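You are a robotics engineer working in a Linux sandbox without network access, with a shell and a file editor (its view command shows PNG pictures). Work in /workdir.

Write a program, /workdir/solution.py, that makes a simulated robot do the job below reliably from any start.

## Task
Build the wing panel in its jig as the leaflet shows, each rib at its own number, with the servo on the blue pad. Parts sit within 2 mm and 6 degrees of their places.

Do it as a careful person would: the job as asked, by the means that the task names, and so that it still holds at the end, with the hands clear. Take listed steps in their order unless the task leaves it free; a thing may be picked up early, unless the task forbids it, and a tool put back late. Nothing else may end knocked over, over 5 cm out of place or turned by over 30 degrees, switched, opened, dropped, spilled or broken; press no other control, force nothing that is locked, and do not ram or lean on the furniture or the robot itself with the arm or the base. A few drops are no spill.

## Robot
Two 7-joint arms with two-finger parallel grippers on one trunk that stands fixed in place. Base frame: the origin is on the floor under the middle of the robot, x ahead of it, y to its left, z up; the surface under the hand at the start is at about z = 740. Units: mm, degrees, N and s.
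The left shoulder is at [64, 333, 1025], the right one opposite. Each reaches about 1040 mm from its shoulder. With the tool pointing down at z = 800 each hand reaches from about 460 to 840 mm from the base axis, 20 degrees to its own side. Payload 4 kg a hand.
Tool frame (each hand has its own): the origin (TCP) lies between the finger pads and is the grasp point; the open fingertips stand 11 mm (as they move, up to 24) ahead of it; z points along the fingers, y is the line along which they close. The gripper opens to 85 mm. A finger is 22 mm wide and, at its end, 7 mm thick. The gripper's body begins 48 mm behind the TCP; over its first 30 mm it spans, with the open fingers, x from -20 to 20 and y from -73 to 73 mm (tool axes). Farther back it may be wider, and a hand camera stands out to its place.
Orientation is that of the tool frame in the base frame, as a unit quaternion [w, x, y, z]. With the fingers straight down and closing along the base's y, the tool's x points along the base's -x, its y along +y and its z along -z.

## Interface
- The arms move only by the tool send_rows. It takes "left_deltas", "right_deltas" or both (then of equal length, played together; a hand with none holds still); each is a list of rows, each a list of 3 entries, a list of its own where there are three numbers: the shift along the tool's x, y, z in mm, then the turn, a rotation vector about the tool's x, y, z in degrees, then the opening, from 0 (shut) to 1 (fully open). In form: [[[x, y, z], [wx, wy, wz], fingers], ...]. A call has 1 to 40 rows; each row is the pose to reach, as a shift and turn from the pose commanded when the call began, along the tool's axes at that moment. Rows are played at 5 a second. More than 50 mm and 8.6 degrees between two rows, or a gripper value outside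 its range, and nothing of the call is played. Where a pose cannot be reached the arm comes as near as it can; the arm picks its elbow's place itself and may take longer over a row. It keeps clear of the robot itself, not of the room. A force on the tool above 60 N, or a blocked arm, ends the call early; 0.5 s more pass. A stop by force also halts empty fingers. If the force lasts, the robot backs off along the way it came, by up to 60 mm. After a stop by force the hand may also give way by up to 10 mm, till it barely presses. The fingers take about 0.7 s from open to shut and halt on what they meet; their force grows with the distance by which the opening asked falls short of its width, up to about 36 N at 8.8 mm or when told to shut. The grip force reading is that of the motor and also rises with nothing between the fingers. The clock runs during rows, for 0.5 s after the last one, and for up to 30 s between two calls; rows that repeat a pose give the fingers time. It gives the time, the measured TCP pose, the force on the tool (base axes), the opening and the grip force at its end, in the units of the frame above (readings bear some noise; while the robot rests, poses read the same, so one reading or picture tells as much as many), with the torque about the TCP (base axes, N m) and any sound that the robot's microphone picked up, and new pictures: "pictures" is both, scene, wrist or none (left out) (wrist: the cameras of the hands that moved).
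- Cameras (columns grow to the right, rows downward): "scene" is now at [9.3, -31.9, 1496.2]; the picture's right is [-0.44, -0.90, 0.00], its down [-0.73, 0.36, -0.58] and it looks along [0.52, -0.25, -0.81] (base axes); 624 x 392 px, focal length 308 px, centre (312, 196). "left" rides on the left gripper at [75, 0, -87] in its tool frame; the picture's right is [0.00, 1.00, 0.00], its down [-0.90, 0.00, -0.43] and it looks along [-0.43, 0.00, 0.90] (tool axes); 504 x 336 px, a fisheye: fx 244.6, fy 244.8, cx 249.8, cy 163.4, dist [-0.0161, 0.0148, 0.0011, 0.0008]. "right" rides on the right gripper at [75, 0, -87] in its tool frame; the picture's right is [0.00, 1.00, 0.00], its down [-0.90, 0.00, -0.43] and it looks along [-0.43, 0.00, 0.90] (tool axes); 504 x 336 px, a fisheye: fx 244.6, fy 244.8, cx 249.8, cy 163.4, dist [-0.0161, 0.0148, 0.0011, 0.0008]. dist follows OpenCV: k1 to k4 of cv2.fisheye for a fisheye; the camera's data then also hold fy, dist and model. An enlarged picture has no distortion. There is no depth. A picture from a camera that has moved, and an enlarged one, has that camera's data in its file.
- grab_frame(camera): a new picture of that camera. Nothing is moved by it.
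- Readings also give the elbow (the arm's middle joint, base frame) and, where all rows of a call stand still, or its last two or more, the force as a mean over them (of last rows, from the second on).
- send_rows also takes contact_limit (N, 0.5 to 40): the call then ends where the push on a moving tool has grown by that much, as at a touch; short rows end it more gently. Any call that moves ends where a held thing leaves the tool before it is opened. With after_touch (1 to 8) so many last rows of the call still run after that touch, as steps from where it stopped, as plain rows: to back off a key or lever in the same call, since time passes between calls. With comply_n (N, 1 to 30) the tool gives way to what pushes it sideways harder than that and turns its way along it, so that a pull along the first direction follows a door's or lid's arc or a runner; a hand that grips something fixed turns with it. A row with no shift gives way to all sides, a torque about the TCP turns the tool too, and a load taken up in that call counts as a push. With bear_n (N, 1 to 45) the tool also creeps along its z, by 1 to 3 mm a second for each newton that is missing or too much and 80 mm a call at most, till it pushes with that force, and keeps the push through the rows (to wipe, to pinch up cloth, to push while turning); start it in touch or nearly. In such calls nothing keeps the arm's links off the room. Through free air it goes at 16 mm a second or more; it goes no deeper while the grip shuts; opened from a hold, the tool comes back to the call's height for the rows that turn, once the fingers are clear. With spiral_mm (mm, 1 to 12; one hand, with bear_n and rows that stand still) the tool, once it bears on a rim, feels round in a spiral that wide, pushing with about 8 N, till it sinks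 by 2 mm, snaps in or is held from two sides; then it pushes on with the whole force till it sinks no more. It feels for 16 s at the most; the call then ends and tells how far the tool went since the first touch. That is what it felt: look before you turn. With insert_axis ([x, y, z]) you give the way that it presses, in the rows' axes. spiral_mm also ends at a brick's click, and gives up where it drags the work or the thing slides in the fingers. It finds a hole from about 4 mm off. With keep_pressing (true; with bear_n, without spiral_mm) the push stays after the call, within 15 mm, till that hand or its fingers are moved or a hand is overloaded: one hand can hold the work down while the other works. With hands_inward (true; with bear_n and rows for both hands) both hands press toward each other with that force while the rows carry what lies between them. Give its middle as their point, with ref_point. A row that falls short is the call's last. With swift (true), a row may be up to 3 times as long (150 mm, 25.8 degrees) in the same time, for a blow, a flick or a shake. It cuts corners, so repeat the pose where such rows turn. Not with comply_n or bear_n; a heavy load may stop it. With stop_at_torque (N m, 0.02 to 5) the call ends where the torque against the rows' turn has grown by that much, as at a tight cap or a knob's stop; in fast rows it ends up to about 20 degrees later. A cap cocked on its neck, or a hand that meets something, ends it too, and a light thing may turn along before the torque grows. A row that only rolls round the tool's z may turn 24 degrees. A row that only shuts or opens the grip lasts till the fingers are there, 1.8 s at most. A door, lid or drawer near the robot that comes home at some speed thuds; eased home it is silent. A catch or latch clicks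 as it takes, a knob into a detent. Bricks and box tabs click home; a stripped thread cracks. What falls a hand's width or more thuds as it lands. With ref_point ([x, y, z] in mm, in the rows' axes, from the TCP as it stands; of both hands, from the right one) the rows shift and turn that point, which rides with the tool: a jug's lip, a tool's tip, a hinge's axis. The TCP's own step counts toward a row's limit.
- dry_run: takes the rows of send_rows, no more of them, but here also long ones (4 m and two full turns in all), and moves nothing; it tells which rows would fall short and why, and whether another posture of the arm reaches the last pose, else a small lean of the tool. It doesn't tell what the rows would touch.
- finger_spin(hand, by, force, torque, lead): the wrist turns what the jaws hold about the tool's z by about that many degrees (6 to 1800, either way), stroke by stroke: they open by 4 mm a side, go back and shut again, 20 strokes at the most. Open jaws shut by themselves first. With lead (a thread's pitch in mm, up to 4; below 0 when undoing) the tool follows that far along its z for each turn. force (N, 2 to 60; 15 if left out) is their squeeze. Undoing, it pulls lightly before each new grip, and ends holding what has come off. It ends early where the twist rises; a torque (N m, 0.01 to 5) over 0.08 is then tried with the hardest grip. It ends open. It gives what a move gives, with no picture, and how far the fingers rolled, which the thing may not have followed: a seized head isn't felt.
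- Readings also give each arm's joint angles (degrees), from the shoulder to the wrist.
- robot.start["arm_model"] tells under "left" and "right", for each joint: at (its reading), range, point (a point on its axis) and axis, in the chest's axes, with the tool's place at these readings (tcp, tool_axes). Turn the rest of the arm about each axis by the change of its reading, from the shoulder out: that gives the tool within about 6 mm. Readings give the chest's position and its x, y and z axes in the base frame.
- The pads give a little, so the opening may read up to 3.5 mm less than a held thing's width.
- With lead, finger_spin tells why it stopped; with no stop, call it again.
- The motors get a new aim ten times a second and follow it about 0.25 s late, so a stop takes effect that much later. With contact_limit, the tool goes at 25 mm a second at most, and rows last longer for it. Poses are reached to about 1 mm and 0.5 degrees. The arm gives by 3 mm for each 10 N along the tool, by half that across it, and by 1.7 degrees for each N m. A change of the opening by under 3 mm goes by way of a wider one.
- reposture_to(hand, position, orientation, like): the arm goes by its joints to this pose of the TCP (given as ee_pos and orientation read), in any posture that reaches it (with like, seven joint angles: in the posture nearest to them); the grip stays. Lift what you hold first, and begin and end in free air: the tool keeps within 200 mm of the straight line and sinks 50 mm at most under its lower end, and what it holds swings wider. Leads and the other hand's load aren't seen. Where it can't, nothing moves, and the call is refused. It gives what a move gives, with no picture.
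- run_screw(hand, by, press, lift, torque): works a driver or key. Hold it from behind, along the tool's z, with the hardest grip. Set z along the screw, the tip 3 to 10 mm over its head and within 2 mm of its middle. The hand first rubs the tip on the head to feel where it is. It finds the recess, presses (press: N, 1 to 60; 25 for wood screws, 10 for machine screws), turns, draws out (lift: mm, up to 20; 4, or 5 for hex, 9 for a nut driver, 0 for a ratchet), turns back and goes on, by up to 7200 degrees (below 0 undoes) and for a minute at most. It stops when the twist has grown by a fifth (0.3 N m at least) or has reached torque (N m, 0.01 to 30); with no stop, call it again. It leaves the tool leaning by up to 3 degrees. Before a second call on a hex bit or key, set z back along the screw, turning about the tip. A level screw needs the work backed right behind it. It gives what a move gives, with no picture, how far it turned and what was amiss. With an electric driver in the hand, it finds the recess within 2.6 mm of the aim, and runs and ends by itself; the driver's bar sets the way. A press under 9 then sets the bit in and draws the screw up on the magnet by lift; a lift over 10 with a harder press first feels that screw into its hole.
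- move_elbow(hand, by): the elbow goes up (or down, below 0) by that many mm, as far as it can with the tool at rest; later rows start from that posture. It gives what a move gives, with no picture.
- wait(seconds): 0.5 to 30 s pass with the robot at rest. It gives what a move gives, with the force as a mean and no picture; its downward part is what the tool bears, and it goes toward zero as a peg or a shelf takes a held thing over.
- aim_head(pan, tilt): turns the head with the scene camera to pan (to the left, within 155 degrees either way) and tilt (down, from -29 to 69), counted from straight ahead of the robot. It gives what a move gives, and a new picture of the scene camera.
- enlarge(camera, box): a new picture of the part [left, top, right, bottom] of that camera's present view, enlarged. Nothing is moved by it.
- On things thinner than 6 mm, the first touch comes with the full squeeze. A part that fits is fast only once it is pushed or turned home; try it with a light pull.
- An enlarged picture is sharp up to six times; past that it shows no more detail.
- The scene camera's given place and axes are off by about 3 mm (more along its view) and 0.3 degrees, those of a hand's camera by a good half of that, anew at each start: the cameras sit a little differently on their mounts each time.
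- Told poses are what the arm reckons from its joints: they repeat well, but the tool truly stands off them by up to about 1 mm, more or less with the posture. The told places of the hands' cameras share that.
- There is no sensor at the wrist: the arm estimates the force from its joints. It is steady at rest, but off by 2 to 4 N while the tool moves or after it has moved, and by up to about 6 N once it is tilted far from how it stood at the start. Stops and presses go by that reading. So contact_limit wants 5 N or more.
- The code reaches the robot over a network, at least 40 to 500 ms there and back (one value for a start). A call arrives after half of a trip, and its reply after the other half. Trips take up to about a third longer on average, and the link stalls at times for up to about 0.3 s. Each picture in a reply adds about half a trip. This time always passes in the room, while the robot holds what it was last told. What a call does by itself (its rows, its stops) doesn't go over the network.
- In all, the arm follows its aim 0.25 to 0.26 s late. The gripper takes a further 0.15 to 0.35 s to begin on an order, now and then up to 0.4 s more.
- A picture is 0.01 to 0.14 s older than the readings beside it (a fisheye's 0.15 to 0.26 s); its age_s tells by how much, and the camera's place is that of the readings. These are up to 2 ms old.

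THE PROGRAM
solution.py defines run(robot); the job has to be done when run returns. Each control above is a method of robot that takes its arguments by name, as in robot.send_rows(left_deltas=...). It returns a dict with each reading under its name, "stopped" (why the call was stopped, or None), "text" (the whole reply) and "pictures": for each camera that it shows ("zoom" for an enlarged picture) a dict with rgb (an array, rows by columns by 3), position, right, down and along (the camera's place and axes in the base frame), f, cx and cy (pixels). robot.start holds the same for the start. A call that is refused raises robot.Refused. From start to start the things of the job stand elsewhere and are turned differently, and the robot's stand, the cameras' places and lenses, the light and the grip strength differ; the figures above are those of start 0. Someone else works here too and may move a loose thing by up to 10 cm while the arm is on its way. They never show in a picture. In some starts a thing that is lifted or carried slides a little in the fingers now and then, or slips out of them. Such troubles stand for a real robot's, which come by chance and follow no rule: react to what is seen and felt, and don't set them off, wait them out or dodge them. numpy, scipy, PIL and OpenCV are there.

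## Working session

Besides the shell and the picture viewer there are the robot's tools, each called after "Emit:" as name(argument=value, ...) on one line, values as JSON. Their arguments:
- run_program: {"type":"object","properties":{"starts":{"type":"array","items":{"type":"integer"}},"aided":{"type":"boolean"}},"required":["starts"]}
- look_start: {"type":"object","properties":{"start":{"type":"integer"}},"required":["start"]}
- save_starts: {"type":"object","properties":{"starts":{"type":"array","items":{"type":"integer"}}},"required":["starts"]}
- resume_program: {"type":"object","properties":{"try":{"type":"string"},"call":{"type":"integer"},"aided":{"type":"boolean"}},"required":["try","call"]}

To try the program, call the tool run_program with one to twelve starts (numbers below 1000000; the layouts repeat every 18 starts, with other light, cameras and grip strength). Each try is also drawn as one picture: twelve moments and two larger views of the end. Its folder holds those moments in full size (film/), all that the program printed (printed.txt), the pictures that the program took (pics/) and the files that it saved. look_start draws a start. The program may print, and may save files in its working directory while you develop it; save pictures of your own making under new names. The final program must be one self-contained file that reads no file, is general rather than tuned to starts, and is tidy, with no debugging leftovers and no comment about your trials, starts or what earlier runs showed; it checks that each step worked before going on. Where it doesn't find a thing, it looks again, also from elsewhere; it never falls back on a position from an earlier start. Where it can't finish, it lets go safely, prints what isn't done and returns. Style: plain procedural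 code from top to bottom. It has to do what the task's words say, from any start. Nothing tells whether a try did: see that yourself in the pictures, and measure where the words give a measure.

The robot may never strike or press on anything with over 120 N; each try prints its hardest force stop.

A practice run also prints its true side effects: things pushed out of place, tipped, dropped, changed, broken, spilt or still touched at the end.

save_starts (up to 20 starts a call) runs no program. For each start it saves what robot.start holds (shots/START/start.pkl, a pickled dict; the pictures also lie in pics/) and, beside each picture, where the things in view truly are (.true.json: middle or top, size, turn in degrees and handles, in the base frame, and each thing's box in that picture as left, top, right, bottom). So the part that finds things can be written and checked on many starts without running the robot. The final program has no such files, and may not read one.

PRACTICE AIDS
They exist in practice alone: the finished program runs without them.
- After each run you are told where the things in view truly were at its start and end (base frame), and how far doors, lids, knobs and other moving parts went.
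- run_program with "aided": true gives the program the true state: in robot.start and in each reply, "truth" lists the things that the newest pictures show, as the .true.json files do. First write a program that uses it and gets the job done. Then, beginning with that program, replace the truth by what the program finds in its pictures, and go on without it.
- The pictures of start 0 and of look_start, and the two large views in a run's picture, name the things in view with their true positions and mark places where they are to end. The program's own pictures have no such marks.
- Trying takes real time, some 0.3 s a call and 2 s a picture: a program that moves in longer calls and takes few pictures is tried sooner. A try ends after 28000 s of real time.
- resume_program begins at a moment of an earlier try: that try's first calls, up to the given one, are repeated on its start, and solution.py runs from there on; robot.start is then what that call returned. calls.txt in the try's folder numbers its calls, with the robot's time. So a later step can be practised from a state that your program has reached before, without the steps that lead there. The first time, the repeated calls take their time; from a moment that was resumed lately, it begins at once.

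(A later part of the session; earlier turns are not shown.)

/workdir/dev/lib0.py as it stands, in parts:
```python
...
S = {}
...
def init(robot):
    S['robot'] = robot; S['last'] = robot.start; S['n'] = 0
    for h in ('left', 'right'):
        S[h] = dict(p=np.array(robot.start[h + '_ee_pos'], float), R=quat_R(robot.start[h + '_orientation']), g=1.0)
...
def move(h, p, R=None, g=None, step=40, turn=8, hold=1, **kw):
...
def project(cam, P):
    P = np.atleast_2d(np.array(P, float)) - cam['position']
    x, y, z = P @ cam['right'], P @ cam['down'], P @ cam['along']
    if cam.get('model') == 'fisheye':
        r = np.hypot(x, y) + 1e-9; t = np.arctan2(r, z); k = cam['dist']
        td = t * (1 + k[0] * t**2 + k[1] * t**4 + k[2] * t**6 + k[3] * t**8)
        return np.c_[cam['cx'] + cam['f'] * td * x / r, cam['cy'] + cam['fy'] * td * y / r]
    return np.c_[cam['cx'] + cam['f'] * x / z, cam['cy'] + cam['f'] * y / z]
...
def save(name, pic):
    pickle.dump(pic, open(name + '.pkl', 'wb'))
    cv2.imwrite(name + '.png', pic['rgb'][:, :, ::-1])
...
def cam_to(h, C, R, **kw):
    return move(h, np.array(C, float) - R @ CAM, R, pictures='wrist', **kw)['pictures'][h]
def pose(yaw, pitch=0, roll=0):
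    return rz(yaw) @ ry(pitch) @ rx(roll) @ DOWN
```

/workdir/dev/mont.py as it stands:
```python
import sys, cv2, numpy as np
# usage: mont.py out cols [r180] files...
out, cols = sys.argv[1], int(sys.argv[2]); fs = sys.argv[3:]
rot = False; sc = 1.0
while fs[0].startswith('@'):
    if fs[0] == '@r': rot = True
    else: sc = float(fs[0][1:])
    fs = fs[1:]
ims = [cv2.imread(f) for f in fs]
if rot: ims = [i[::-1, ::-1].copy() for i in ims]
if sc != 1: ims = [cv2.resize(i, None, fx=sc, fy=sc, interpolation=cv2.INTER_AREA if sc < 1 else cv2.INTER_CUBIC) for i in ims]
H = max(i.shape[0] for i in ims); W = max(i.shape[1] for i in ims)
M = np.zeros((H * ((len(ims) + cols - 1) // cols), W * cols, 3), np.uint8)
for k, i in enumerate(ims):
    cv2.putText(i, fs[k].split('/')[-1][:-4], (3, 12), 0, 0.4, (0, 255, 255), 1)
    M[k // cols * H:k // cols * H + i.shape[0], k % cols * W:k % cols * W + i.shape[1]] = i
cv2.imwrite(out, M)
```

Emit:
run_program(starts=[0,3,2,10,13,15], aided=true)

```text
start 0: the program ran to its end; ended at 348 s after 147 calls; force stops 0; side effects: none; picture: runs/007_start0/film.png
truly, at the start (base frame, mm): leading edge strip middle [540.0, -512.0, 765.0], turned -180.0 degrees; dark comb spar middle [540.0, -543.0, 767.0], turned 180.0 degrees; red comb spar middle [540.0, -572.0, 765.0], turned 180.0 degrees; trailing edge strip middle [540.0, -608.0, 763.0], turned -180.0 degrees; carbon spar middle [540.0, -644.0, 763.0], turned 180.0 degrees; spruce stringer middle [540.0, -673.0, 763.0], turned 180.0 degrees; spruce stringer middle [540.0, -702.0, 763.0], turned 180.0 degrees; wing rib middle [622.0, 25.0, 767.0], turned -90.0 degrees; wing rib middle [622.0, 105.0, 767.0], turned -90.0 degrees; wing rib middle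 [622.0, -15.0, 767.0], turned -90.0 degrees; wing rib middle [622.0, 65.0, 767.0], turned -90.0 degrees; wing rib middle [438.0, 85.0, 767.0], turned -90.0 degrees; wing rib middle [438.0, 5.0, 767.0], turned -90.0 degrees; wing rib middle [438.0, 125.0, 767.0], turned -90.0 degrees; wing rib middle [438.0, -35.0, 767.0], turned -90.0 degrees; wing rib middle [438.0, 45.0, 767.0], turned -90.0 degrees
truly, at the end (base frame, mm): leading edge strip middle [540.0, -512.0, 765.0], turned 180.0 degrees; dark comb spar middle [540.0, -543.0, 767.0], turned 180.0 degrees; red comb spar middle [540.0, -572.0, 765.0], turned -180.0 degrees; trailing edge strip middle [540.0, -608.0, 763.0], turned 180.0 degrees; carbon spar middle [540.0, -644.0, 763.0], turned 180.0 degrees; spruce stringer middle [540.0, -673.0, 763.0], turned 180.0 degrees; spruce stringer middle [540.0, -703.0, 765.0], turned 180.0 degrees; wing rib middle [622.0, 25.0, 767.0], turned -90.0 degrees; wing rib middle [581.0, -142.0, 777.0], turned -90.0 degrees; wing rib middle [622.0, -15.0, 767.0], turned -90.0 degrees; wing rib middle [622.0, 65.0, 767.0], turned -90.0 degrees; wing rib middle [438.0, 85.0, 767.0], turned -90.0 degrees; wing rib middle [438.0, 5.0, 767.0], turned -90.0 degrees; wing rib middle [438.0, 125.0, 767.0], turned -90.0 degrees; wing rib middle [437.0, -35.0, 767.0], turned -90.0 degrees; wing rib middle [438.0, 45.0, 767.0], turned -90.0 degrees
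 z of: [160.0, -250.0]
   TXT right joints allow a turn about the tool's z of: [160.0, -260.0]
   TXT right joints allow a turn about the tool's z of: [160.0, -260.0]
wing rib [3.0, 134.0, 21.0] tilt 0 grip 3.3 31.8 [-0.6, -0.4, 1.6] 291.0
   TXT right joints allow a turn about the tool's z of: [160.0, -260.0]
   TXT right joints allow a turn about the tool's z of: [220.0, -230.0]
    jig [-0.1 -0.5 -0.7] -90.0 1 [807.0, 828.0] 3.3 31.6 296.0 
   TXT right joints allow a turn about the tool's z of: [160.0, -260.0]
    back [-0.1 -0.3 -0.9] -90.0 1 [802.0, 823.0] 3.3 31.4 299.6 
   TXT right joints allow a turn about the tool's z of: [160.0, -260.0]
   TXT right joints allow a turn about the tool's z of: [160.0, -260.0]
   TXT right joints allow a turn about the tool's z of: [160.0, -250.0]
   TXT right joints allow a turn about the tool's z of: [190.0, -260.0]
   TXT right joints allow a turn about the tool's z of: [190.0, -260.0]
   TXT right joints allow a turn about the tool's z of: [190.0, -260.0]
wing rib [3.0, 128.0, 21.0] tilt 0 grip 3.3 31.9 [-0.5, 0.3, 1.6] 312.7
   TXT right joints allow a turn about the tool's z of: [190.0, -260.0]
   TXT right joints allow a turn about the tool's z of: [220.0, -230.0]
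    jig [-0.6 -0.3  0.1] -90.0 0 [808.0, 829.0] 3.3 31.9 316.9 
   TXT right joints allow a turn about the tool's z of: [190.0, -260.0]
    back [-0.7  0.1  0. ] -90.0 0 [802.0, 823.0] 3.3 31.8 319.7 
   TXT right joints allow a turn about the tool's z of: [190.0, -260.0]
   TXT right joints allow a turn about the tool's z of: [190.0, -260.0]
   TXT right joints allow a turn about the tool's z of: [190.0, -260.0]
   TXT right joints allow a turn about the tool's z of: [170.0, -260.0]
   TXT right joints allow a turn about the tool's z of: [170.0, -260.0]
   TXT right joints allow a turn about the tool's z of: [170.0, -260.0]
wing rib [3.0, 122.0, 21.0] tilt 0 grip 3.3 31.7 [-0.4, -0.1, 1.9] 332.4
   TXT right joints allow a turn about the tool's z of: [170.0, -260.0]
   TXT right joints allow a turn about the tool's z of: [220.0, -230.0]
    jig [-0.  -0.1  1.8] -90.0 2 [804.0, 829.0] 3.3 31.8 337.0 
   TXT right joints allow a turn about the tool's z of: [170.0, -260.0]
    back [-0.   0.4  1.9] -90.0 2 [798.0, 823.0] 3.3 32.4 340.3 
   TXT right joints allow a turn about the tool's z of: [170.0, -260.0]
   TXT right joints allow a turn about the tool's z of: [170.0, -260.0]
   TXT right joints allow a turn about the tool's z of: [170.0, -260.0]

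start 3: the program ran to its end; ended at 322 s after 147 calls; force stops 0; side effects: none; picture: runs/007_start3/film.png
truly, at the start (base frame, mm): leading edge strip middle [540.0, -612.0, 765.0], turned -180.0 degrees; dark comb spar middle [540.0, -643.0, 767.0], turned -180.0 degrees; red comb spar middle [540.0, -672.0, 765.0], turned -180.0 degrees; trailing edge strip middle [540.0, -708.0, 763.0], turned -180.0 degrees; carbon spar middle [540.0, -744.0, 763.0], turned -180.0 degrees; spruce stringer middle [540.0, -773.0, 763.0], turned -180.0 degrees; spruce stringer middle [540.0, -802.0, 763.0], turned -180.0 degrees; wing rib middle [622.0, -75.0, 767.0], turned -90.0 degrees; wing rib middle [622.0, 5.0, 767.0], turned -90.0 degrees; wing rib middle [622.0, -115.0, 767.0], turned -90.0 degrees; wing rib middle [622.0, -35.0, 767.0], turned -90.0 degrees; wing rib middle [438.0, -15.0, 767.0], turned -90.0 degrees; wing rib middle [438.0, -95.0, 767.0], turned -90.0 degrees; wing rib middle [438.0, 25.0, 767.0], turned -90.0 degrees; wing rib middle [438.0, -135.0, 767.0], turned -90.0 degrees; wing rib middle [438.0, -55.0, 767.0], turned -90.0 degrees
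truly, at the end (base frame, mm): leading edge strip middle [541.0, -612.0, 765.0], turned 180.0 degrees; dark comb spar middle [540.0, -643.0, 767.0], turned 180.0 degrees; red comb spar middle [540.0, -672.0, 765.0], turned 180.0 degrees; trailing edge strip middle [540.0, -707.0, 763.0], turned -180.0 degrees; carbon spar middle [541.0, -744.0, 763.0], turned 180.0 degrees; spruce stringer middle [540.0, -772.0, 763.0], turned -180.0 degrees; spruce stringer middle [540.0, -801.0, 763.0], turned -180.0 degrees; wing rib middle [622.0, -75.0, 767.0], turned -90.0 degrees; wing rib middle [622.0, 5.0, 767.0], turned -90.0 degrees; wing rib middle [622.0, -115.0, 767.0], turned -90.0 degrees; wing rib middle [622.0, -35.0, 767.0], turned -90.0 degrees; wing rib middle [438.0, -15.0, 767.0], turned -90.0 degrees; wing rib middle [438.0, -95.0, 767.0], turned -90.0 degrees; wing rib middle [438.0, 25.0, 767.0], turned -90.0 degrees; wing rib middle [438.0, -135.0, 767.0], turned -90.0 degrees; wing rib middle [438.0, -55.0, 767.0], turned -90.0 degrees
ool's z of: [180.0, -260.0]
   TXT right joints allow a turn about the tool's z of: [180.0, -260.0]
   TXT right joints allow a turn about the tool's z of: [180.0, -260.0]
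wing rib [3.0, 134.0, 21.0] tilt 0 grip 3.1 32.4 [-0.5, 0.4, -0.9] 270.9
   TXT right joints allow a turn about the tool's z of: [180.0, -260.0]
   TXT right joints allow a turn about the tool's z of: [230.0, -220.0]
    jig [-0.1 -0.5  0.4] -90.0 1 [808.0, 829.0] 3.1 32.9 275.5 
   TXT right joints allow a turn about the tool's z of: [180.0, -260.0]
    back [ 0.5  0.3 -0.2] -90.0 1 [802.0, 823.0] 3.1 33.2 278.8 
   TXT right joints allow a turn about the tool's z of: [180.0, -260.0]
   TXT right joints allow a turn about the tool's z of: [180.0, -260.0]
   TXT right joints allow a turn about the tool's z of: [180.0, -260.0]
   TXT right joints allow a turn about the tool's z of: [210.0, -260.0]
   TXT right joints allow a turn about the tool's z of: [210.0, -260.0]
   TXT right joints allow a turn about the tool's z of: [210.0, -260.0]
wing rib [3.0, 128.0, 21.0] tilt 0 grip 3.1 32.6 [-0.4, -1.2, 1.1] 290.7
   TXT right joints allow a turn about the tool's z of: [210.0, -260.0]
   TXT right joints allow a turn about the tool's z of: [230.0, -220.0]
    jig [-0.2  0.2 -0. ] -90.0 1 [807.0, 829.0] 3.1 32.3 294.5 
   TXT right joints allow a turn about the tool's z of: [210.0, -260.0]
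    back [0.  0.6 0.1] -90.0 1 [802.0, 824.0] 3.1 32.4 296.9 
   TXT right joints allow a turn about the tool's z of: [210.0, -260.0]
   TXT right joints allow a turn about the tool's z of: [210.0, -260.0]
   TXT right joints allow a turn about the tool's z of: [210.0, -260.0]
   TXT right joints allow a turn about the tool's z of: [190.0, -260.0]
   TXT right joints allow a turn about the tool's z of: [190.0, -260.0]
   TXT right joints allow a turn about the tool's z of: [190.0, -260.0]
wing rib [3.0, 122.0, 21.0] tilt 0 grip 3.1 32.7 [-0.9, -1.5, 0.7] 308.2
   TXT right joints allow a turn about the tool's z of: [190.0, -260.0]
   TXT right joints allow a turn about the tool's z of: [230.0, -220.0]
    jig [ 0.2  0.8 -0. ] -90.0 1 [807.0, 828.0] 3.1 32.9 312.6 
   TXT right joints allow a turn about the tool's z of: [190.0, -260.0]
    back [0.1 0.4 0.7] -90.0 1 [802.0, 823.0] 3.1 32.4 315.4 
   TXT right joints allow a turn about the tool's z of: [190.0, -260.0]
   TXT right joints allow a turn about the tool's z of: [190.0, -260.0]
   TXT right joints allow a turn about the tool's z of: [190.0, -260.0]

start 2: the program ran to its end; ended at 316 s after 138 calls; force stops 0; side effects: none; picture: runs/007_start2/film.png
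truly, at the start (base frame, mm): leading edge strip middle [540.0, -562.0, 765.0], turned -180.0 degrees; dark comb spar middle [540.0, -593.0, 767.0], turned -180.0 degrees; red comb spar middle [540.0, -622.0, 765.0], turned -180.0 degrees; trailing edge strip middle [540.0, -658.0, 763.0], turned -180.0 degrees; carbon spar middle [540.0, -694.0, 763.0], turned -180.0 degrees; spruce stringer middle [569.0, -856.0, 742.0], turned 1.0 degrees; spruce stringer middle [540.0, -752.0, 763.0], turned -180.0 degrees; wing rib middle [622.0, -25.0, 767.0], turned -90.0 degrees; wing rib middle [622.0, 55.0, 767.0], turned -90.0 degrees; wing rib middle [622.0, -65.0, 767.0], turned -90.0 degrees; wing rib middle [622.0, 15.0, 767.0], turned -90.0 degrees; wing rib middle [438.0, 35.0, 767.0], turned -90.0 degrees; wing rib middle [438.0, -45.0, 767.0], turned -90.0 degrees; wing rib middle [438.0, 75.0, 767.0], turned -90.0 degrees; wing rib middle [438.0, -85.0, 767.0], turned -90.0 degrees; wing rib middle [438.0, -5.0, 767.0], turned -90.0 degrees
truly, at the end (base frame, mm): leading edge strip middle [540.0, -562.0, 765.0], turned -180.0 degrees; dark comb spar middle [540.0, -593.0, 767.0], turned -180.0 degrees; red comb spar middle [540.0, -622.0, 765.0], turned -180.0 degrees; trailing edge strip middle [540.0, -658.0, 763.0], turned -180.0 degrees; carbon spar middle [540.0, -694.0, 763.0], turned -180.0 degrees; spruce stringer middle [569.0, -856.0, 742.0], turned 1.0 degrees; spruce stringer middle [540.0, -752.0, 763.0], turned -180.0 degrees; wing rib middle [572.0, -288.0, 777.0], turned -90.0 degrees; wing rib middle [589.0, -144.0, 777.0], turned -90.0 degrees; wing rib middle [622.0, -69.0, 773.0], turned -90.0 degrees; wing rib middle [622.0, 15.0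, 767.0], turned -90.0 degrees; wing rib middle [438.0, 35.0, 767.0], turned -90.0 degrees; wing rib middle [438.0, -45.0, 767.0], turned -90.0 degrees; wing rib middle [437.0, 75.0, 767.0], turned -90.0 degrees; wing rib middle [438.0, -85.0, 767.0], turned -90.0 degrees; wing rib middle [438.0, -5.0, 767.0], turned -90.0 degrees
ol's z of: [170.0, -260.0]
   TXT right joints allow a turn about the tool's z of: [170.0, -260.0]
   TXT right joints allow a turn about the tool's z of: [170.0, -260.0]
wing rib [3.0, 134.0, 21.0] tilt 0 grip 3.2 36.2 [0.1, 1.8, 1.7] 263.5
   TXT right joints allow a turn about the tool's z of: [170.0, -260.0]
   TXT right joints allow a turn about the tool's z of: [230.0, -230.0]
    jig [-0.9  0.1 -0.3] -90.0 1 [808.0, 829.0] 3.2 36.9 269.0 
   TXT right joints allow a turn about the tool's z of: [170.0, -260.0]
    back [-1.   0.2 -0.5] -90.0 1 [802.0, 823.0] 3.2 36.6 272.4 
   TXT right joints allow a turn about the tool's z of: [170.0, -260.0]
   TXT right joints allow a turn about the tool's z of: [170.0, -260.0]
   TXT right joints allow a turn about the tool's z of: [170.0, -260.0]
   TXT right joints allow a turn about the tool's z of: [200.0, -260.0]
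   TXT right joints allow a turn about the tool's z of: [200.0, -260.0]
   TXT right joints allow a turn about the tool's z of: [200.0, -260.0]
wing rib [3.0, 128.0, 21.0] tilt 0 grip 3.2 36.5 [2.6, 0.3, 0.9] 284.4
   TXT right joints allow a turn about the tool's z of: [200.0, -260.0]
   TXT right joints allow a turn about the tool's z of: [230.0, -230.0]
    jig [-0.6 -0.3 -0.2] -90.0 0 [808.0, 829.0] 3.2 36.5 288.4 
   TXT right joints allow a turn about the tool's z of: [200.0, -260.0]
    back [ 0.7 -0.2  2.3] -90.0 2 [797.0, 821.0] 3.2 36.6 291.0 
   TXT right joints allow a turn about the tool's z of: [200.0, -260.0]
   TXT right joints allow a turn about the tool's z of: [200.0, -260.0]
   TXT right joints allow a turn about the tool's z of: [200.0, -260.0]
   TXT right joints allow a turn about the tool's z of: [180.0, -260.0]
   TXT right joints allow a turn about the tool's z of: [180.0, -260.0]
   TXT right joints allow a turn about the tool's z of: [180.0, -260.0]
wing rib [3.0, 122.0, 21.0] tilt 0 grip 3.2 36.9 [0.4, -1.6, 0.4] 303.1
   TXT right joints allow a turn about the tool's z of: [180.0, -260.0]
   TXT right joints allow a turn about the tool's z of: [230.0, -230.0]
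    jig [-0.3  0.  -0.5] -90.0 1 [807.0, 829.0] 3.2 36.5 307.3 
   TXT right joints allow a turn about the tool's z of: [180.0, -260.0]
    back [-0.1  0.3 -1.2] -90.0 1 [802.0, 824.0] 3.2 36.4 310.3 
   TXT right joints allow a turn about the tool's z of: [180.0, -260.0]
   TXT right joints allow a turn about the tool's z of: [180.0, -260.0]
   TXT right joints allow a turn about the tool's z of: [180.0, -260.0]

start 10: the program ran to its end; ended at 327 s after 138 calls; force stops 0; side effects: none; picture: runs/007_start10/film.png
truly, at the start (base frame, mm): leading edge strip middle [540.0, -512.0, 765.0], turned -180.0 degrees; dark comb spar middle [540.0, -543.0, 767.0], turned -180.0 degrees; red comb spar middle [540.0, -572.0, 765.0], turned -180.0 degrees; trailing edge strip middle [540.0, -608.0, 763.0], turned -180.0 degrees; carbon spar middle [540.0, -644.0, 763.0], turned -180.0 degrees; spruce stringer middle [540.0, -673.0, 763.0], turned -180.0 degrees; spruce stringer middle [579.0, -724.0, 750.0], turned 164.0 degrees; wing rib middle [622.0, 25.0, 767.0], turned -90.0 degrees; wing rib middle [622.0, 105.0, 767.0], turned -90.0 degrees; wing rib middle [622.0, -15.0, 767.0], turned -90.0 degrees; wing rib middle [622.0, 65.0, 767.0], turned -90.0 degrees; wing rib middle [438.0, 85.0, 767.0], turned -90.0 degrees; wing rib middle [438.0, 5.0, 767.0], turned -90.0 degrees; wing rib middle [438.0, 125.0, 767.0], turned -90.0 degrees; wing rib middle [438.0, -35.0, 767.0], turned -90.0 degrees; wing rib middle [438.0, 45.0, 767.0], turned -90.0 degrees
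truly, at the end (base frame, mm): leading edge strip middle [540.0, -512.0, 765.0], turned -180.0 degrees; dark comb spar middle [540.0, -543.0, 767.0], turned 180.0 degrees; red comb spar middle [541.0, -572.0, 765.0], turned 180.0 degrees; trailing edge strip middle [540.0, -608.0, 763.0], turned -180.0 degrees; carbon spar middle [540.0, -644.0, 763.0], turned -180.0 degrees; spruce stringer middle [540.0, -673.0, 763.0], turned -180.0 degrees; spruce stringer middle [578.0, -724.0, 750.0], turned 165.0 degrees; wing rib middle [623.0, 25.0, 767.0], turned -90.0 degrees; wing rib middle [622.0, 105.0, 767.0], turned -90.0 degrees; wing rib middle [622.0, -15.0, 767.0], turned -90.0 degrees; wing rib middle [622.0, 65.0, 767.0], turned -90.0 degrees; wing rib middle [438.0, 85.0, 767.0], turned -90.0 degrees; wing rib middle [438.0, 5.0, 767.0], turned -90.0 degrees; wing rib middle [438.0, 125.0, 767.0], turned -90.0 degrees; wing rib middle [438.0, -35.0, 767.0], turned -90.0 degrees; wing rib middle [438.0, 45.0, 767.0], turned -90.0 degrees
s z of: [150.0, -260.0]
   TXT right joints allow a turn about the tool's z of: [160.0, -260.0]
   TXT right joints allow a turn about the tool's z of: [160.0, -260.0]
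wing rib [3.0, 134.0, 21.0] tilt 0 grip 3.3 26.7 [-0.8, 0.2, 0.7] 271.2
   TXT right joints allow a turn about the tool's z of: [160.0, -260.0]
   TXT right joints allow a turn about the tool's z of: [220.0, -230.0]
    jig [ 0.3 -0.4  0. ] -90.0 0 [807.0, 828.0] 3.3 26.9 276.3 
   TXT right joints allow a turn about the tool's z of: [160.0, -260.0]
    back [ 0.2 -0.4  0.2] -90.0 1 [801.0, 822.0] 3.3 26.5 279.8 
   TXT right joints allow a turn about the tool's z of: [160.0, -260.0]
   TXT right joints allow a turn about the tool's z of: [160.0, -260.0]
   TXT right joints allow a turn about the tool's z of: [150.0, -260.0]
   TXT right joints allow a turn about the tool's z of: [190.0, -260.0]
   TXT right joints allow a turn about the tool's z of: [190.0, -270.0]
   TXT right joints allow a turn about the tool's z of: [190.0, -270.0]
wing rib [3.0, 128.0, 21.0] tilt 0 grip 3.3 26.6 [-1.2, 1.2, 0.3] 292.4
   TXT right joints allow a turn about the tool's z of: [190.0, -260.0]
   TXT right joints allow a turn about the tool's z of: [220.0, -230.0]
    jig [ 0.2  0.3 -0.2] -90.0 1 [807.0, 828.0] 3.3 26.2 296.6 
   TXT right joints allow a turn about the tool's z of: [190.0, -260.0]
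    back [-0.1 -0.4 -0.1] -90.0 1 [802.0, 823.0] 3.3 26.5 299.3 
   TXT right joints allow a turn about the tool's z of: [190.0, -270.0]
   TXT right joints allow a turn about the tool's z of: [190.0, -270.0]
   TXT right joints allow a turn about the tool's z of: [190.0, -260.0]
   TXT right joints allow a turn about the tool's z of: [170.0, -260.0]
   TXT right joints allow a turn about the tool's z of: [170.0, -260.0]
   TXT right joints allow a turn about the tool's z of: [170.0, -260.0]
wing rib [3.0, 122.0, 21.0] tilt 0 grip 3.3 26.7 [-0.9, -0.2, 0.9] 311.7
   TXT right joints allow a turn about the tool's z of: [170.0, -260.0]
   TXT right joints allow a turn about the tool's z of: [220.0, -230.0]
    jig [ 0.3 -0.1 -0.8] -90.0 1 [808.0, 829.0] 3.3 27.0 316.2 
   TXT right joints allow a turn about the tool's z of: [170.0, -260.0]
    back [ 0.6  0.1 -0.5] -90.0 1 [801.0, 822.0] 3.3 26.4 319.5 
   TXT right joints allow a turn about the tool's z of: [170.0, -260.0]
   TXT right joints allow a turn about the tool's z of: [170.0, -260.0]
   TXT right joints allow a turn about the tool's z of: [170.0, -260.0]

start 13: the program ran to its end; ended at 330 s after 138 calls; force stops 0; side effects: none; picture: runs/007_start13/film.png
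truly, at the start (base frame, mm): leading edge strip middle [540.0, -612.0, 765.0], turned -180.0 degrees; dark comb spar middle [540.0, -643.0, 767.0], turned 180.0 degrees; red comb spar middle [540.0, -672.0, 765.0], turned 180.0 degrees; trailing edge strip middle [540.0, -708.0, 763.0], turned -180.0 degrees; carbon spar middle [540.0, -744.0, 763.0], turned 180.0 degrees; spruce stringer middle [540.0, -773.0, 763.0], turned 180.0 degrees; spruce stringer middle [573.0, -880.0, 742.0], turned 4.0 degrees; wing rib middle [622.0, -75.0, 767.0], turned -90.0 degrees; wing rib middle [622.0, 5.0, 767.0], turned -90.0 degrees; wing rib middle [622.0, -115.0, 767.0], turned -90.0 degrees; wing rib middle [622.0, -35.0, 767.0], turned -90.0 degrees; wing rib middle [438.0, -15.0, 767.0], turned -90.0 degrees; wing rib middle [438.0, -95.0, 767.0], turned -90.0 degrees; wing rib middle [438.0, 25.0, 767.0], turned -90.0 degrees; wing rib middle [438.0, -135.0, 767.0], turned -90.0 degrees; wing rib middle [438.0, -55.0, 767.0], turned -90.0 degrees
truly, at the end (base frame, mm): leading edge strip middle [540.0, -612.0, 765.0], turned 180.0 degrees; dark comb spar middle [540.0, -643.0, 767.0], turned 180.0 degrees; red comb spar middle [540.0, -672.0, 765.0], turned -180.0 degrees; trailing edge strip middle [541.0, -708.0, 763.0], turned -180.0 degrees; carbon spar middle [540.0, -744.0, 763.0], turned 180.0 degrees; spruce stringer middle [540.0, -773.0, 763.0], turned 180.0 degrees; spruce stringer middle [573.0, -880.0, 742.0], turned 4.0 degrees; wing rib middle [622.0, -75.0, 767.0], turned -90.0 degrees; wing rib middle [614.0, -51.0, 751.0], turned 158.0 degrees; wing rib middle [622.0, -96.0, 751.0], turned 20.0 degrees; wing rib middle [623.0, -30.0, 773.0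], turned -90.0 degrees; wing rib middle [438.0, -11.0, 773.0], turned -90.0 degrees; wing rib middle [439.0, -95.0, 767.0], turned -90.0 degrees; wing rib middle [438.0, 26.0, 767.0], turned -90.0 degrees; wing rib middle [440.0, -159.0, 751.0], turned 41.0 degrees; wing rib middle [439.0, -55.0, 767.0], turned -90.0 degrees
e commanded pose is now the measured one
    jig [-2.3 -1.9 44.5] -90.0 0 [757.0, 778.0] 0.0 18.9 279.9 SLIP
   TXT right joints allow a turn about the tool's z of: [180.0, -270.0]
    back [ 1.   2.3 45.6] -90.0 0 [757.0, 778.0] 0.0 18.8 281.4 SLIP
   TXT right joints allow a turn about the tool's z of: [180.0, -270.0]
   TXT right joints allow a turn about the tool's z of: [180.0, -270.0]
   TXT right joints allow a turn about the tool's z of: [180.0, -270.0]
   TXT right joints allow a turn about the tool's z of: [210.0, -260.0]
   TXT right joints allow a turn about the tool's z of: [210.0, -260.0]
   TXT right joints allow a turn about the tool's z of: [210.0, -260.0]
wing rib [3.0, 128.0, 21.0] tilt 0 grip 3.3 18.9 [0.3, -3.8, -0.7] 294.4
   TXT right joints allow a turn about the tool's z of: [210.0, -260.0]
   TXT right joints allow a turn about the tool's z of: [230.0, -220.0]
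    jig [ 1.5  0.3 -1.2] -90.0 0 [806.0, 827.0] 3.3 19.0 298.6 
   TXT right joints allow a turn about the tool's z of: [210.0, -260.0]
    back [ 0.9  0.5 -1.2] -90.0 0 [802.0, 823.0] 3.3 19.2 301.3 
STOP stopped in row 4 (right hand): the force on the tool changed by as much as was asked; the commanded pose now lies on the row's line, as far along as the tool got
   TXT right joints allow a turn about the tool's z of: [210.0, -260.0]
   TXT stopped in row 4 (right hand): the force on the tool changed by as much as was asked; the commanded pose now lies on the row's line, as far along as the tool got
   TXT right joints allow a turn about the tool's z of: [210.0, -260.0]
   TXT right joints allow a turn about the tool's z of: [210.0, -260.0]
   TXT right joints allow a turn about the tool's z of: [190.0, -260.0]
   TXT right joints allow a turn about the tool's z of: [190.0, -270.0]
   TXT right joints allow a turn about the tool's z of: [190.0, -270.0]
wing rib [3.0, 122.0, 21.0] tilt 0 grip 3.3 19.0 [-0.1, -1.3, -0.7] 314.2
   TXT right joints allow a turn about the tool's z of: [190.0, -260.0]
   TXT right joints allow a turn about the tool's z of: [230.0, -220.0]
    jig [0.3 0.5 0.5] -90.0 0 [807.0, 828.0] 3.3 18.9 318.9 
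   TXT right joints allow a turn about the tool's z of: [190.0, -260.0]
    back [-0.5  0.   0.7] -90.0 0 [802.0, 823.0] 3.3 18.9 322.9 
   TXT right joints allow a turn about the tool's z of: [190.0, -270.0]
   TXT right joints allow a turn about the tool's z of: [190.0, -270.0]
   TXT right joints allow a turn about the tool's z of: [190.0, -260.0]

start 15: the program ran to its end; ended at 280 s after 138 calls; force stops 0; side effects: none; picture: runs/007_start15/film.png
truly, at the start (base frame, mm): leading edge strip middle [640.0, -562.0, 765.0], turned -180.0 degrees; dark comb spar middle [640.0, -593.0, 767.0], turned 180.0 degrees; red comb spar middle [640.0, -622.0, 765.0], turned 180.0 degrees; trailing edge strip middle [640.0, -658.0, 763.0], turned -180.0 degrees; carbon spar middle [640.0, -694.0, 763.0], turned 180.0 degrees; spruce stringer middle [647.0, -809.0, 742.0], turned -7.0 degrees; spruce stringer middle [640.0, -752.0, 763.0], turned 180.0 degrees; wing rib middle [722.0, -25.0, 767.0], turned -90.0 degrees; wing rib middle [722.0, 55.0, 767.0], turned -90.0 degrees; wing rib middle [722.0, -65.0, 767.0], turned -90.0 degrees; wing rib middle [722.0, 15.0, 767.0], turned -90.0 degrees; wing rib middle [538.0, 35.0, 767.0], turned -90.0 degrees; wing rib middle [538.0, -45.0, 767.0], turned -90.0 degrees; wing rib middle [538.0, 75.0, 767.0], turned -90.0 degrees; wing rib middle [538.0, -85.0, 767.0], turned -90.0 degrees; wing rib middle [538.0, -5.0, 767.0], turned -90.0 degrees
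truly, at the end (base frame, mm): carbon spar middle [640.0, -694.0, 763.0], turned -180.0 degrees; spruce stringer middle [647.0, -809.0, 742.0], turned -7.0 degrees; spruce stringer middle [640.0, -751.0, 763.0], turned -180.0 degrees; wing rib middle [722.0, -25.0, 767.0], turned -90.0 degrees; wing rib middle [723.0, 55.0, 767.0], turned -90.0 degrees; wing rib middle [722.0, -65.0, 767.0], turned -90.0 degrees; wing rib middle [722.0, 15.0, 767.0], turned -90.0 degrees; wing rib middle [538.0, 35.0, 767.0], turned -90.0 degrees; wing rib middle [539.0, -45.0, 767.0], turned -90.0 degrees; wing rib middle [538.0, 75.0, 767.0], turned -90.0 degrees; wing rib middle [538.0, -85.0, 767.0], turned -90.0 degrees; wing rib middle [538.0, -5.0, 767.0], turned -90.0 degrees; framed wing servo middle [490.0, -230.0, 763.0], turned 0.0 degrees; yellow cloth middle [692.0, 210.0, 758.0], its own corners [[616.0, 320.0, 745.0], [606.0, 141.0, 745.0], [770.0, 126.0, 760.0], [765.0, 296.0, 745.0]], 38% lying open; wing kit board middle [640.0, -330.0, 752.0], turned -90.0 degrees; wing jig middle [670.0, -330.0, 766.0], turned -90.0 degrees
ool's z of: [160.0, -240.0]
   TXT right joints allow a turn about the tool's z of: [160.0, -240.0]
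   TXT right joints allow a turn about the tool's z of: [160.0, -240.0]
wing rib [3.0, 134.0, 21.0] tilt 0 grip 3.2 40.5 [0.7, -0.6, 0.5] 233.1
   TXT right joints allow a turn about the tool's z of: [160.0, -240.0]
   TXT right joints allow a turn about the tool's z of: [210.0, -210.0]
    jig [ 0.1 -0.5 -0.7] -90.0 0 [808.0, 829.0] 3.2 40.1 237.5 
   TXT right joints allow a turn about the tool's z of: [160.0, -240.0]
    back [ 0.2 -0.4  0.2] -90.0 0 [802.0, 823.0] 3.2 40.0 240.5 
   TXT right joints allow a turn about the tool's z of: [160.0, -240.0]
   TXT right joints allow a turn about the tool's z of: [160.0, -240.0]
   TXT right joints allow a turn about the tool's z of: [160.0, -240.0]
   TXT right joints allow a turn about the tool's z of: [190.0, -240.0]
   TXT right joints allow a turn about the tool's z of: [190.0, -250.0]
   TXT right joints allow a turn about the tool's z of: [190.0, -250.0]
wing rib [3.0, 128.0, 21.0] tilt 0 grip 3.2 40.7 [0.5, -0.3, 1.5] 251.3
   TXT right joints allow a turn about the tool's z of: [190.0, -240.0]
   TXT right joints allow a turn about the tool's z of: [210.0, -210.0]
    jig [0.4 0.2 0. ] -90.0 0 [808.0, 829.0] 3.2 40.7 254.8 
   TXT right joints allow a turn about the tool's z of: [190.0, -240.0]
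    back [ 0.7  0.1 -0.1] -90.0 0 [802.0, 823.0] 3.2 40.5 256.9 
   TXT right joints allow a turn about the tool's z of: [190.0, -250.0]
   TXT right joints allow a turn about the tool's z of: [190.0, -250.0]
   TXT right joints allow a turn about the tool's z of: [190.0, -240.0]
   TXT right joints allow a turn about the tool's z of: [170.0, -240.0]
   TXT right joints allow a turn about the tool's z of: [180.0, -250.0]
   TXT right joints allow a turn about the tool's z of: [180.0, -250.0]
wing rib [3.0, 122.0, 21.0] tilt 0 grip 3.2 40.2 [0.1, -1.2, 0.2] 267.5
   TXT right joints allow a turn about the tool's z of: [170.0, -240.0]
   TXT right joints allow a turn about the tool's z of: [210.0, -210.0]
    jig [ 0.4 -0.1 -0.1] -90.0 0 [808.0, 829.0] 3.2 40.4 271.6 
   TXT right joints allow a turn about the tool's z of: [170.0, -240.0]
    back [ 0.7  0.1 -0.1] -90.0 0 [802.0, 823.0] 3.2 39.9 274.2 
   TXT right joints allow a turn about the tool's z of: [180.0, -250.0]
   TXT right joints allow a turn about the tool's z of: [180.0, -250.0]
   TXT right joints allow a turn about the tool's z of: [170.0, -240.0]
```

```bash
cd /workdir; for s in 0 2 13 15; do echo "=== $s"; grep -v "joints allow" runs/007_start$s/printed.txt | cut -c1-230 | awk '/tilt .* grip/{h=$0;next} /jig|back/{ if ($0 ~ /SLIP|unseen/ || $0 ~ /\] -?[0-9.]+ [2-9] /) {if(h!=""){print h;h=""}; print}; next} {print}'; done
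```

```text
=== 0
STOP stopped in row 3 (right hand): the held thing left the tool; the commanded pose is now the measured one
   TXT stopped in row 3 (right hand): the held thing left the tool; the commanded pose is now the measured one
trailing edge strip [344.0, 18.0, 5.0] tilt 0 grip 0.0 28.6 [-1.3, 0.6, 1.8] 84.0
    jig [328.1   6.3  57.2] -180.0 0 [761.0, 766.0] 0.0 29.1 89.2 SLIP
    back [-0.6 -0.3 45.7] -180.0 0 [761.0, 766.0] 0.0 29.1 93.0 SLIP
STOP stopped in row 1 (right hand): the held thing left the tool; the commanded pose is now the measured one
   TXT stopped in row 1 (right hand): the held thing left the tool; the commanded pose is now the measured one
spruce stringer [344.0, 4.0, 4.0] tilt 0 grip 3.9 32.3 [-0.5, 0.0, 1.5] 126.8
    jig [-1.4  1.8 45.1] 180.0 0 [761.0, 765.0] 0.0 29.2 129.6 SLIP
    back [ 0.4 -1.3 45.7] 180.0 0 [761.0, 765.0] 0.0 29.3 131.1 SLIP
spruce stringer [344.0, 4.0, 4.0] tilt 0 grip 3.9 32.4 [-1.0, 2.8, 2.0] 142.9
    jig [ 1.2 -0.1  0.5] 90.0 2 [817.0, 821.0] 3.9 31.9 148.4 
STOP stopped in row 11 (right hand): the held thing left the tool; the commanded pose is now the measured one
   TXT stopped in row 11 (right hand): the held thing left the tool; the commanded pose is now the measured one
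wing rib [3.0, 164.0, 21.0] tilt 0 grip 3.3 31.6 [-1.5, 2.0, 1.4] 188.1
    jig [  21.6 -138.9   41.9] -90.0 0 [767.0, 788.0] 0.0 28.8 193.2 SLIP
    back [-40.4 247.4  34.6] -90.0 0 [767.0, 788.0] 0.0 28.9 196.7 SLIP
wing rib [3.0, 122.0, 21.0] tilt 0 grip 3.3 31.7 [-0.4, -0.1, 1.9] 332.4
    jig [-0.  -0.1  1.8] -90.0 2 [804.0, 829.0] 3.3 31.8 337.0 
    back [-0.   0.4  1.9] -90.0 2 [798.0, 823.0] 3.3 32.4 340.3 
=== 2
skip {'name': 'spruce stringer', 'centre': [569.0, -856.0, 742.0], 'size': [344.0, 4.0, 4.0], 'yaw': 1.0, 'tilt': 0, 'foot_top_z': [740.0, 744.0]}
wing rib [3.0, 170.0, 21.0] tilt 0 grip 3.2 36.1 [1.1, -0.7, 1.0] 140.9
    jig [  9.5 -42.4  41.7] -90.0 0 [767.0, 788.0] 0.0 32.3 145.1 SLIP
STOP stopped in row 1 (right hand): the held thing left the tool; the commanded pose is now the measured one
   TXT stopped in row 1 (right hand): the held thing left the tool; the commanded pose is now the measured one
    back [  9.5 -39.9  41.9] -90.0 0 [767.0, 788.0] 0.0 33.5 146.1 SLIP
wing rib [3.0, 164.0, 21.0] tilt 0 grip 3.2 36.3 [0.3, 0.9, 0.4] 168.2
    jig [-1.9  0.3 -2.2] -90.0 0 [809.0, 830.0] 3.2 36.2 172.8 SLIP
STOP stopped in row 11 (right hand): the held thing left the tool; the commanded pose is now the measured one
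   TXT stopped in row 11 (right hand): the held thing left the tool; the commanded pose is now the measured one
    back [-28.3 173.   35. ] -90.0 0 [767.0, 788.0] 0.0 32.5 175.8 SLIP
STOP stopped in row 4 (right hand): the force on the tool changed by as much as was asked; the commanded pose now lies on the row's line, as far along as the tool got
   TXT stopped in row 4 (right hand): the force on the tool changed by as much as was asked; the commanded pose now lies on the row's line, as far along as the tool got
wing rib [3.0, 128.0, 21.0] tilt 0 grip 3.2 36.5 [2.6, 0.3, 0.9] 284.4
    back [ 0.7 -0.2  2.3] -90.0 2 [797.0, 821.0] 3.2 36.6 291.0 
=== 13
STOP stopped in row 3 (right hand): the held thing left the tool; the commanded pose is now the measured one
   TXT stopped in row 3 (right hand): the held thing left the tool; the commanded pose is now the measured one
trailing edge strip [344.0, 18.0, 5.0] tilt 0 grip 6.0 21.4 [-2.6, 5.0, 9.3] 85.0
    jig [329.4   3.8  54.6] -180.0 0 [761.0, 766.0] 0.0 18.6 90.2 SLIP
    back [ 2.5  1.  42.7] -180.0 0 [761.0, 766.0] 0.0 18.3 94.0 SLIP
carbon spar [344.0, 5.0, 5.0] tilt 0 grip 4.8 20.9 [0.6, -3.9, -1.2] 106.2
    jig [ 0.6 -0.  -2.5] 90.0 1 [819.0, 826.0] 4.8 20.5 111.5 SLIP
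    back [ 1.3 -0.4 -3.4] 180.0 0 [805.0, 812.0] 4.8 20.1 115.4 SLIP
spruce stringer [344.0, 4.0, 4.0] tilt 0 grip 3.9 19.4 [0.0, -1.4, -0.2] 128.1
    back [ 1.3  0.3 -2.4] 180.0 0 [806.0, 810.0] 3.9 19.3 137.2 SLIP
skip {'name': 'spruce stringer', 'centre': [573.0, -880.0, 742.0], 'size': [344.0, 4.0, 4.0], 'yaw': 4.0, 'tilt': 0, 'foot_top_z': [740.0, 744.0]}
STOP stopped in row 7 (right hand): the held thing left the tool; the commanded pose is now the measured one
   TXT stopped in row 7 (right hand): the held thing left the tool; the commanded pose is now the measured one
wing rib [3.0, 164.0, 21.0] tilt 0 grip 3.3 19.6 [0.5, -0.9, -1.2] 173.4
    jig [  24.  -161.1   63.9] 153.0 90 [749.0, 752.0] 0.0 18.6 177.5 SLIP
    back [-5.7 61.2 61.9] 153.0 90 [749.0, 752.0] 0.0 18.5 180.0 SLIP
STOP stopped in row 4 (right hand): the force on the tool changed by as much as was asked; the commanded pose now lies on the row's line, as far along as the tool got
   TXT stopped in row 4 (right hand): the force on the tool changed by as much as was asked; the commanded pose now lies on the row's line, as far along as the tool got
STOP stopped in row 1 (right hand): the held thing left the tool; the commanded pose is now the measured one
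   TXT stopped in row 1 (right hand): the held thing left the tool; the commanded pose is now the measured one
wing rib [3.0, 134.0, 21.0] tilt 0 grip 3.3 18.7 [-0.3, -1.2, -0.9] 277.0
    jig [-2.3 -1.9 44.5] -90.0 0 [757.0, 778.0] 0.0 18.9 279.9 SLIP
    back [ 1.   2.3 45.6] -90.0 0 [757.0, 778.0] 0.0 18.8 281.4 SLIP
STOP stopped in row 4 (right hand): the force on the tool changed by as much as was asked; the commanded pose now lies on the row's line, as far along as the tool got
   TXT stopped in row 4 (right hand): the force on the tool changed by as much as was asked; the commanded pose now lies on the row's line, as far along as the tool got
=== 15
trailing edge strip [344.0, 18.0, 5.0] tilt 0 grip 0.0 36.3 [0.5, 0.8, 5.1] 68.7
    jig [328.4   5.9  57.1] 180.0 0 [761.0, 766.0] 0.0 36.2 73.2 SLIP
    back [ 0.7  0.4 44.8] 180.0 0 [761.0, 766.0] 0.0 35.8 76.4 SLIP
skip {'name': 'spruce stringer', 'centre': [647.0, -809.0, 742.0], 'size': [344.0, 4.0, 4.0], 'yaw': -7.0, 'tilt': 0, 'foot_top_z': [740.0, 744.0]}
```

```bash
cd /workdir; ls runs/007_start13/film runs/007_start13/pics | head -30 | tr '\n' ' '; cat dev/lib0.py | sed 's/^    print(h, np.round.*$/    if r["stopped"]: print("STOP", r["stopped"])/' > solution.py; cat >> solution.py <<'E'
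def tr(r):
    for t in r.get('truth', []):
        if t['name'] not in ('wing rib',) and t['size'][0] != 344 and t['name'] not in S.setdefault('seen', set()):
            S['seen'].add(t['name']); open('truth.txt', 'a').write(str(t) + '\n')
def zz(h, cam, P, half, name):
    u, v = project(cam, P)[0]; H, W = cam['rgb'].shape[:2]
    r = S['robot'].enlarge(camera=h, box=[int(max(0, u - half)), int(max(0, v - half)), int(min(W, u + half)), int(min(H, v + half))])
    tr(r); save(name, r['pictures']['zoom'])
def run(robot):
    init(robot)
    rib = [t for t in robot.start['truth'] if t['name'] == 'wing rib' and t['size'][1] == 122][0]
    J = np.array([rib['centre'][0] + 82, rib['centre'][1] - 325, 767.0])
    move('left', [400, 480, 1080])
    move('right', [480, -400, 1020], pose(90))
    move('right', [480, -350, 1000], pose(180))
    cam = cam_to('right', J + [290, -340, 110], pose(180, 5), hold=4); save('e', cam)
    for i, y in enumerate((-232, -280, -328, -378, -410)):
        zz('right', cam, J + [192, y, -4], 42, f'e{i}')
    cam = cam_to('right', J + [152, -330, 130], pose(180, 5), hold=4); save('r', cam)
    for i, y in enumerate((-250, -330, -400)):
        zz('right', cam, J + [152, y, -4], 70, f'r{i}')
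    cam = cam_to('right', J + [-130, 100, 140], pose(180, 0), hold=4); save('s', cam)
    zz('right', cam, J + [-130, 100, -10], 55, 's0')
    cam = cam_to('right', J + [-10, 100, 120], pose(180, 0), hold=4); save('t', cam)
    zz('right', cam, J + [-130, 100, -10], 42, 's1')
    cam = cam_to('right', J + [-130, -30, 120], pose(90, 0), hold=4); save('u', cam)
    zz('right', cam, J + [-130, 100, -10], 42, 's2')
    cam = cam_to('right', J + [10, 300, 160], pose(180, 15), hold=4); save('k', cam)
    zz('right', cam, J + [-20, 300, -10], 70, 'k0')
    zz('right', cam, J + [70, 300, -10], 70, 'k1')
    cam = cam_to('right', J + [60, 0, 300], pose(180, 30), hold=4); save('j', cam)
    zz('right', cam, J + [250, 0, 30], 60, 'j0')
    zz('right', cam, J + [26, 0, 0], 60, 'j1')
E
```

```text
runs/007_start13/film: 00_0s.png 01_17s.png 02_43s.png 03_61s.png 04_81s.png 05_106s.png 06_130s.png 07_166s.png 08_195s.png 09_231s.png 10_286s.png 11_330s.png  runs/007_start13/pics: 000_left.json 000_left.png 000_right.json 000_right.png 000_scene.json 000_scene.png 006_right.json 006_right.png 011_right.json 011_right.png 013_right.json 013_right.png 018_right.json 018_right.png 024_right.json 
```

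Emit:
run_program(starts=[3], aided=true)

```text
start 3: the program ran to its end; ended at 41 s after 25 calls; force stops 0; side effects: none; picture: runs/008_start3/film.png
truly, at the start (base frame, mm): leading edge strip middle [540.0, -612.0, 765.0], turned -180.0 degrees; dark comb spar middle [540.0, -643.0, 767.0], turned -180.0 degrees; red comb spar middle [540.0, -672.0, 765.0], turned -180.0 degrees; trailing edge strip middle [540.0, -708.0, 763.0], turned -180.0 degrees; carbon spar middle [540.0, -744.0, 763.0], turned -180.0 degrees; spruce stringer middle [540.0, -773.0, 763.0], turned -180.0 degrees; spruce stringer middle [540.0, -802.0, 763.0], turned -180.0 degrees; wing rib middle [622.0, -75.0, 767.0], turned -90.0 degrees; wing rib middle [622.0, 5.0, 767.0], turned -90.0 degrees; wing rib middle [622.0, -115.0, 767.0], turned -90.0 degrees; wing rib middle [622.0, -35.0, 767.0], turned -90.0 degrees; wing rib middle [438.0, -15.0, 767.0], turned -90.0 degrees; wing rib middle [438.0, -95.0, 767.0], turned -90.0 degrees; wing rib middle [438.0, 25.0, 767.0], turned -90.0 degrees; wing rib middle [438.0, -135.0, 767.0], turned -90.0 degrees; wing rib middle [438.0, -55.0, 767.0], turned -90.0 degrees
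truly, at the end (base frame, mm): leading edge strip middle [540.0, -612.0, 765.0], turned -180.0 degrees; dark comb spar middle [540.0, -643.0, 767.0], turned -180.0 degrees; red comb spar middle [540.0, -672.0, 765.0], turned -180.0 degrees; trailing edge strip middle [540.0, -708.0, 763.0], turned -180.0 degrees; carbon spar middle [540.0, -744.0, 763.0], turned -180.0 degrees; spruce stringer middle [540.0, -773.0, 763.0], turned -180.0 degrees; spruce stringer middle [540.0, -802.0, 763.0], turned -180.0 degrees; wing rib middle [622.0, -75.0, 767.0], turned -90.0 degrees; wing rib middle [622.0, 5.0, 767.0], turned -90.0 degrees; wing rib middle [622.0, -115.0, 767.0], turned -90.0 degrees; wing rib middle [622.0, -35.0, 767.0], turned -90.0 degrees; wing rib middle [438.0, -15.0, 767.0], turned -90.0 degrees; wing rib middle [438.0, -95.0, 767.0], turned -90.0 degrees; wing rib middle [438.0, 25.0, 767.0], turned -90.0 degrees; wing rib middle [438.0, -135.0, 767.0], turned -90.0 degrees; wing rib middle [438.0, -55.0, 767.0], turned -90.0 degrees
```

```bash
cd /workdir; R=runs/008_start3; cat $R/truth.txt | cut -c1-300; python3 dev/mont.py v/a.png 4 @0.9 $R/e[0-3].png $R/r[0-2].png $R/k0.png $R/s[0-2].png $R/j.png; python3 dev/mont.py v/b.png 2 runs/007_start13/film/11_330s.png $(ls runs/007_start13/pics/*right.png | tail -1)
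```

```text
cat: runs/008_start3/truth.txt: No such file or directory
```

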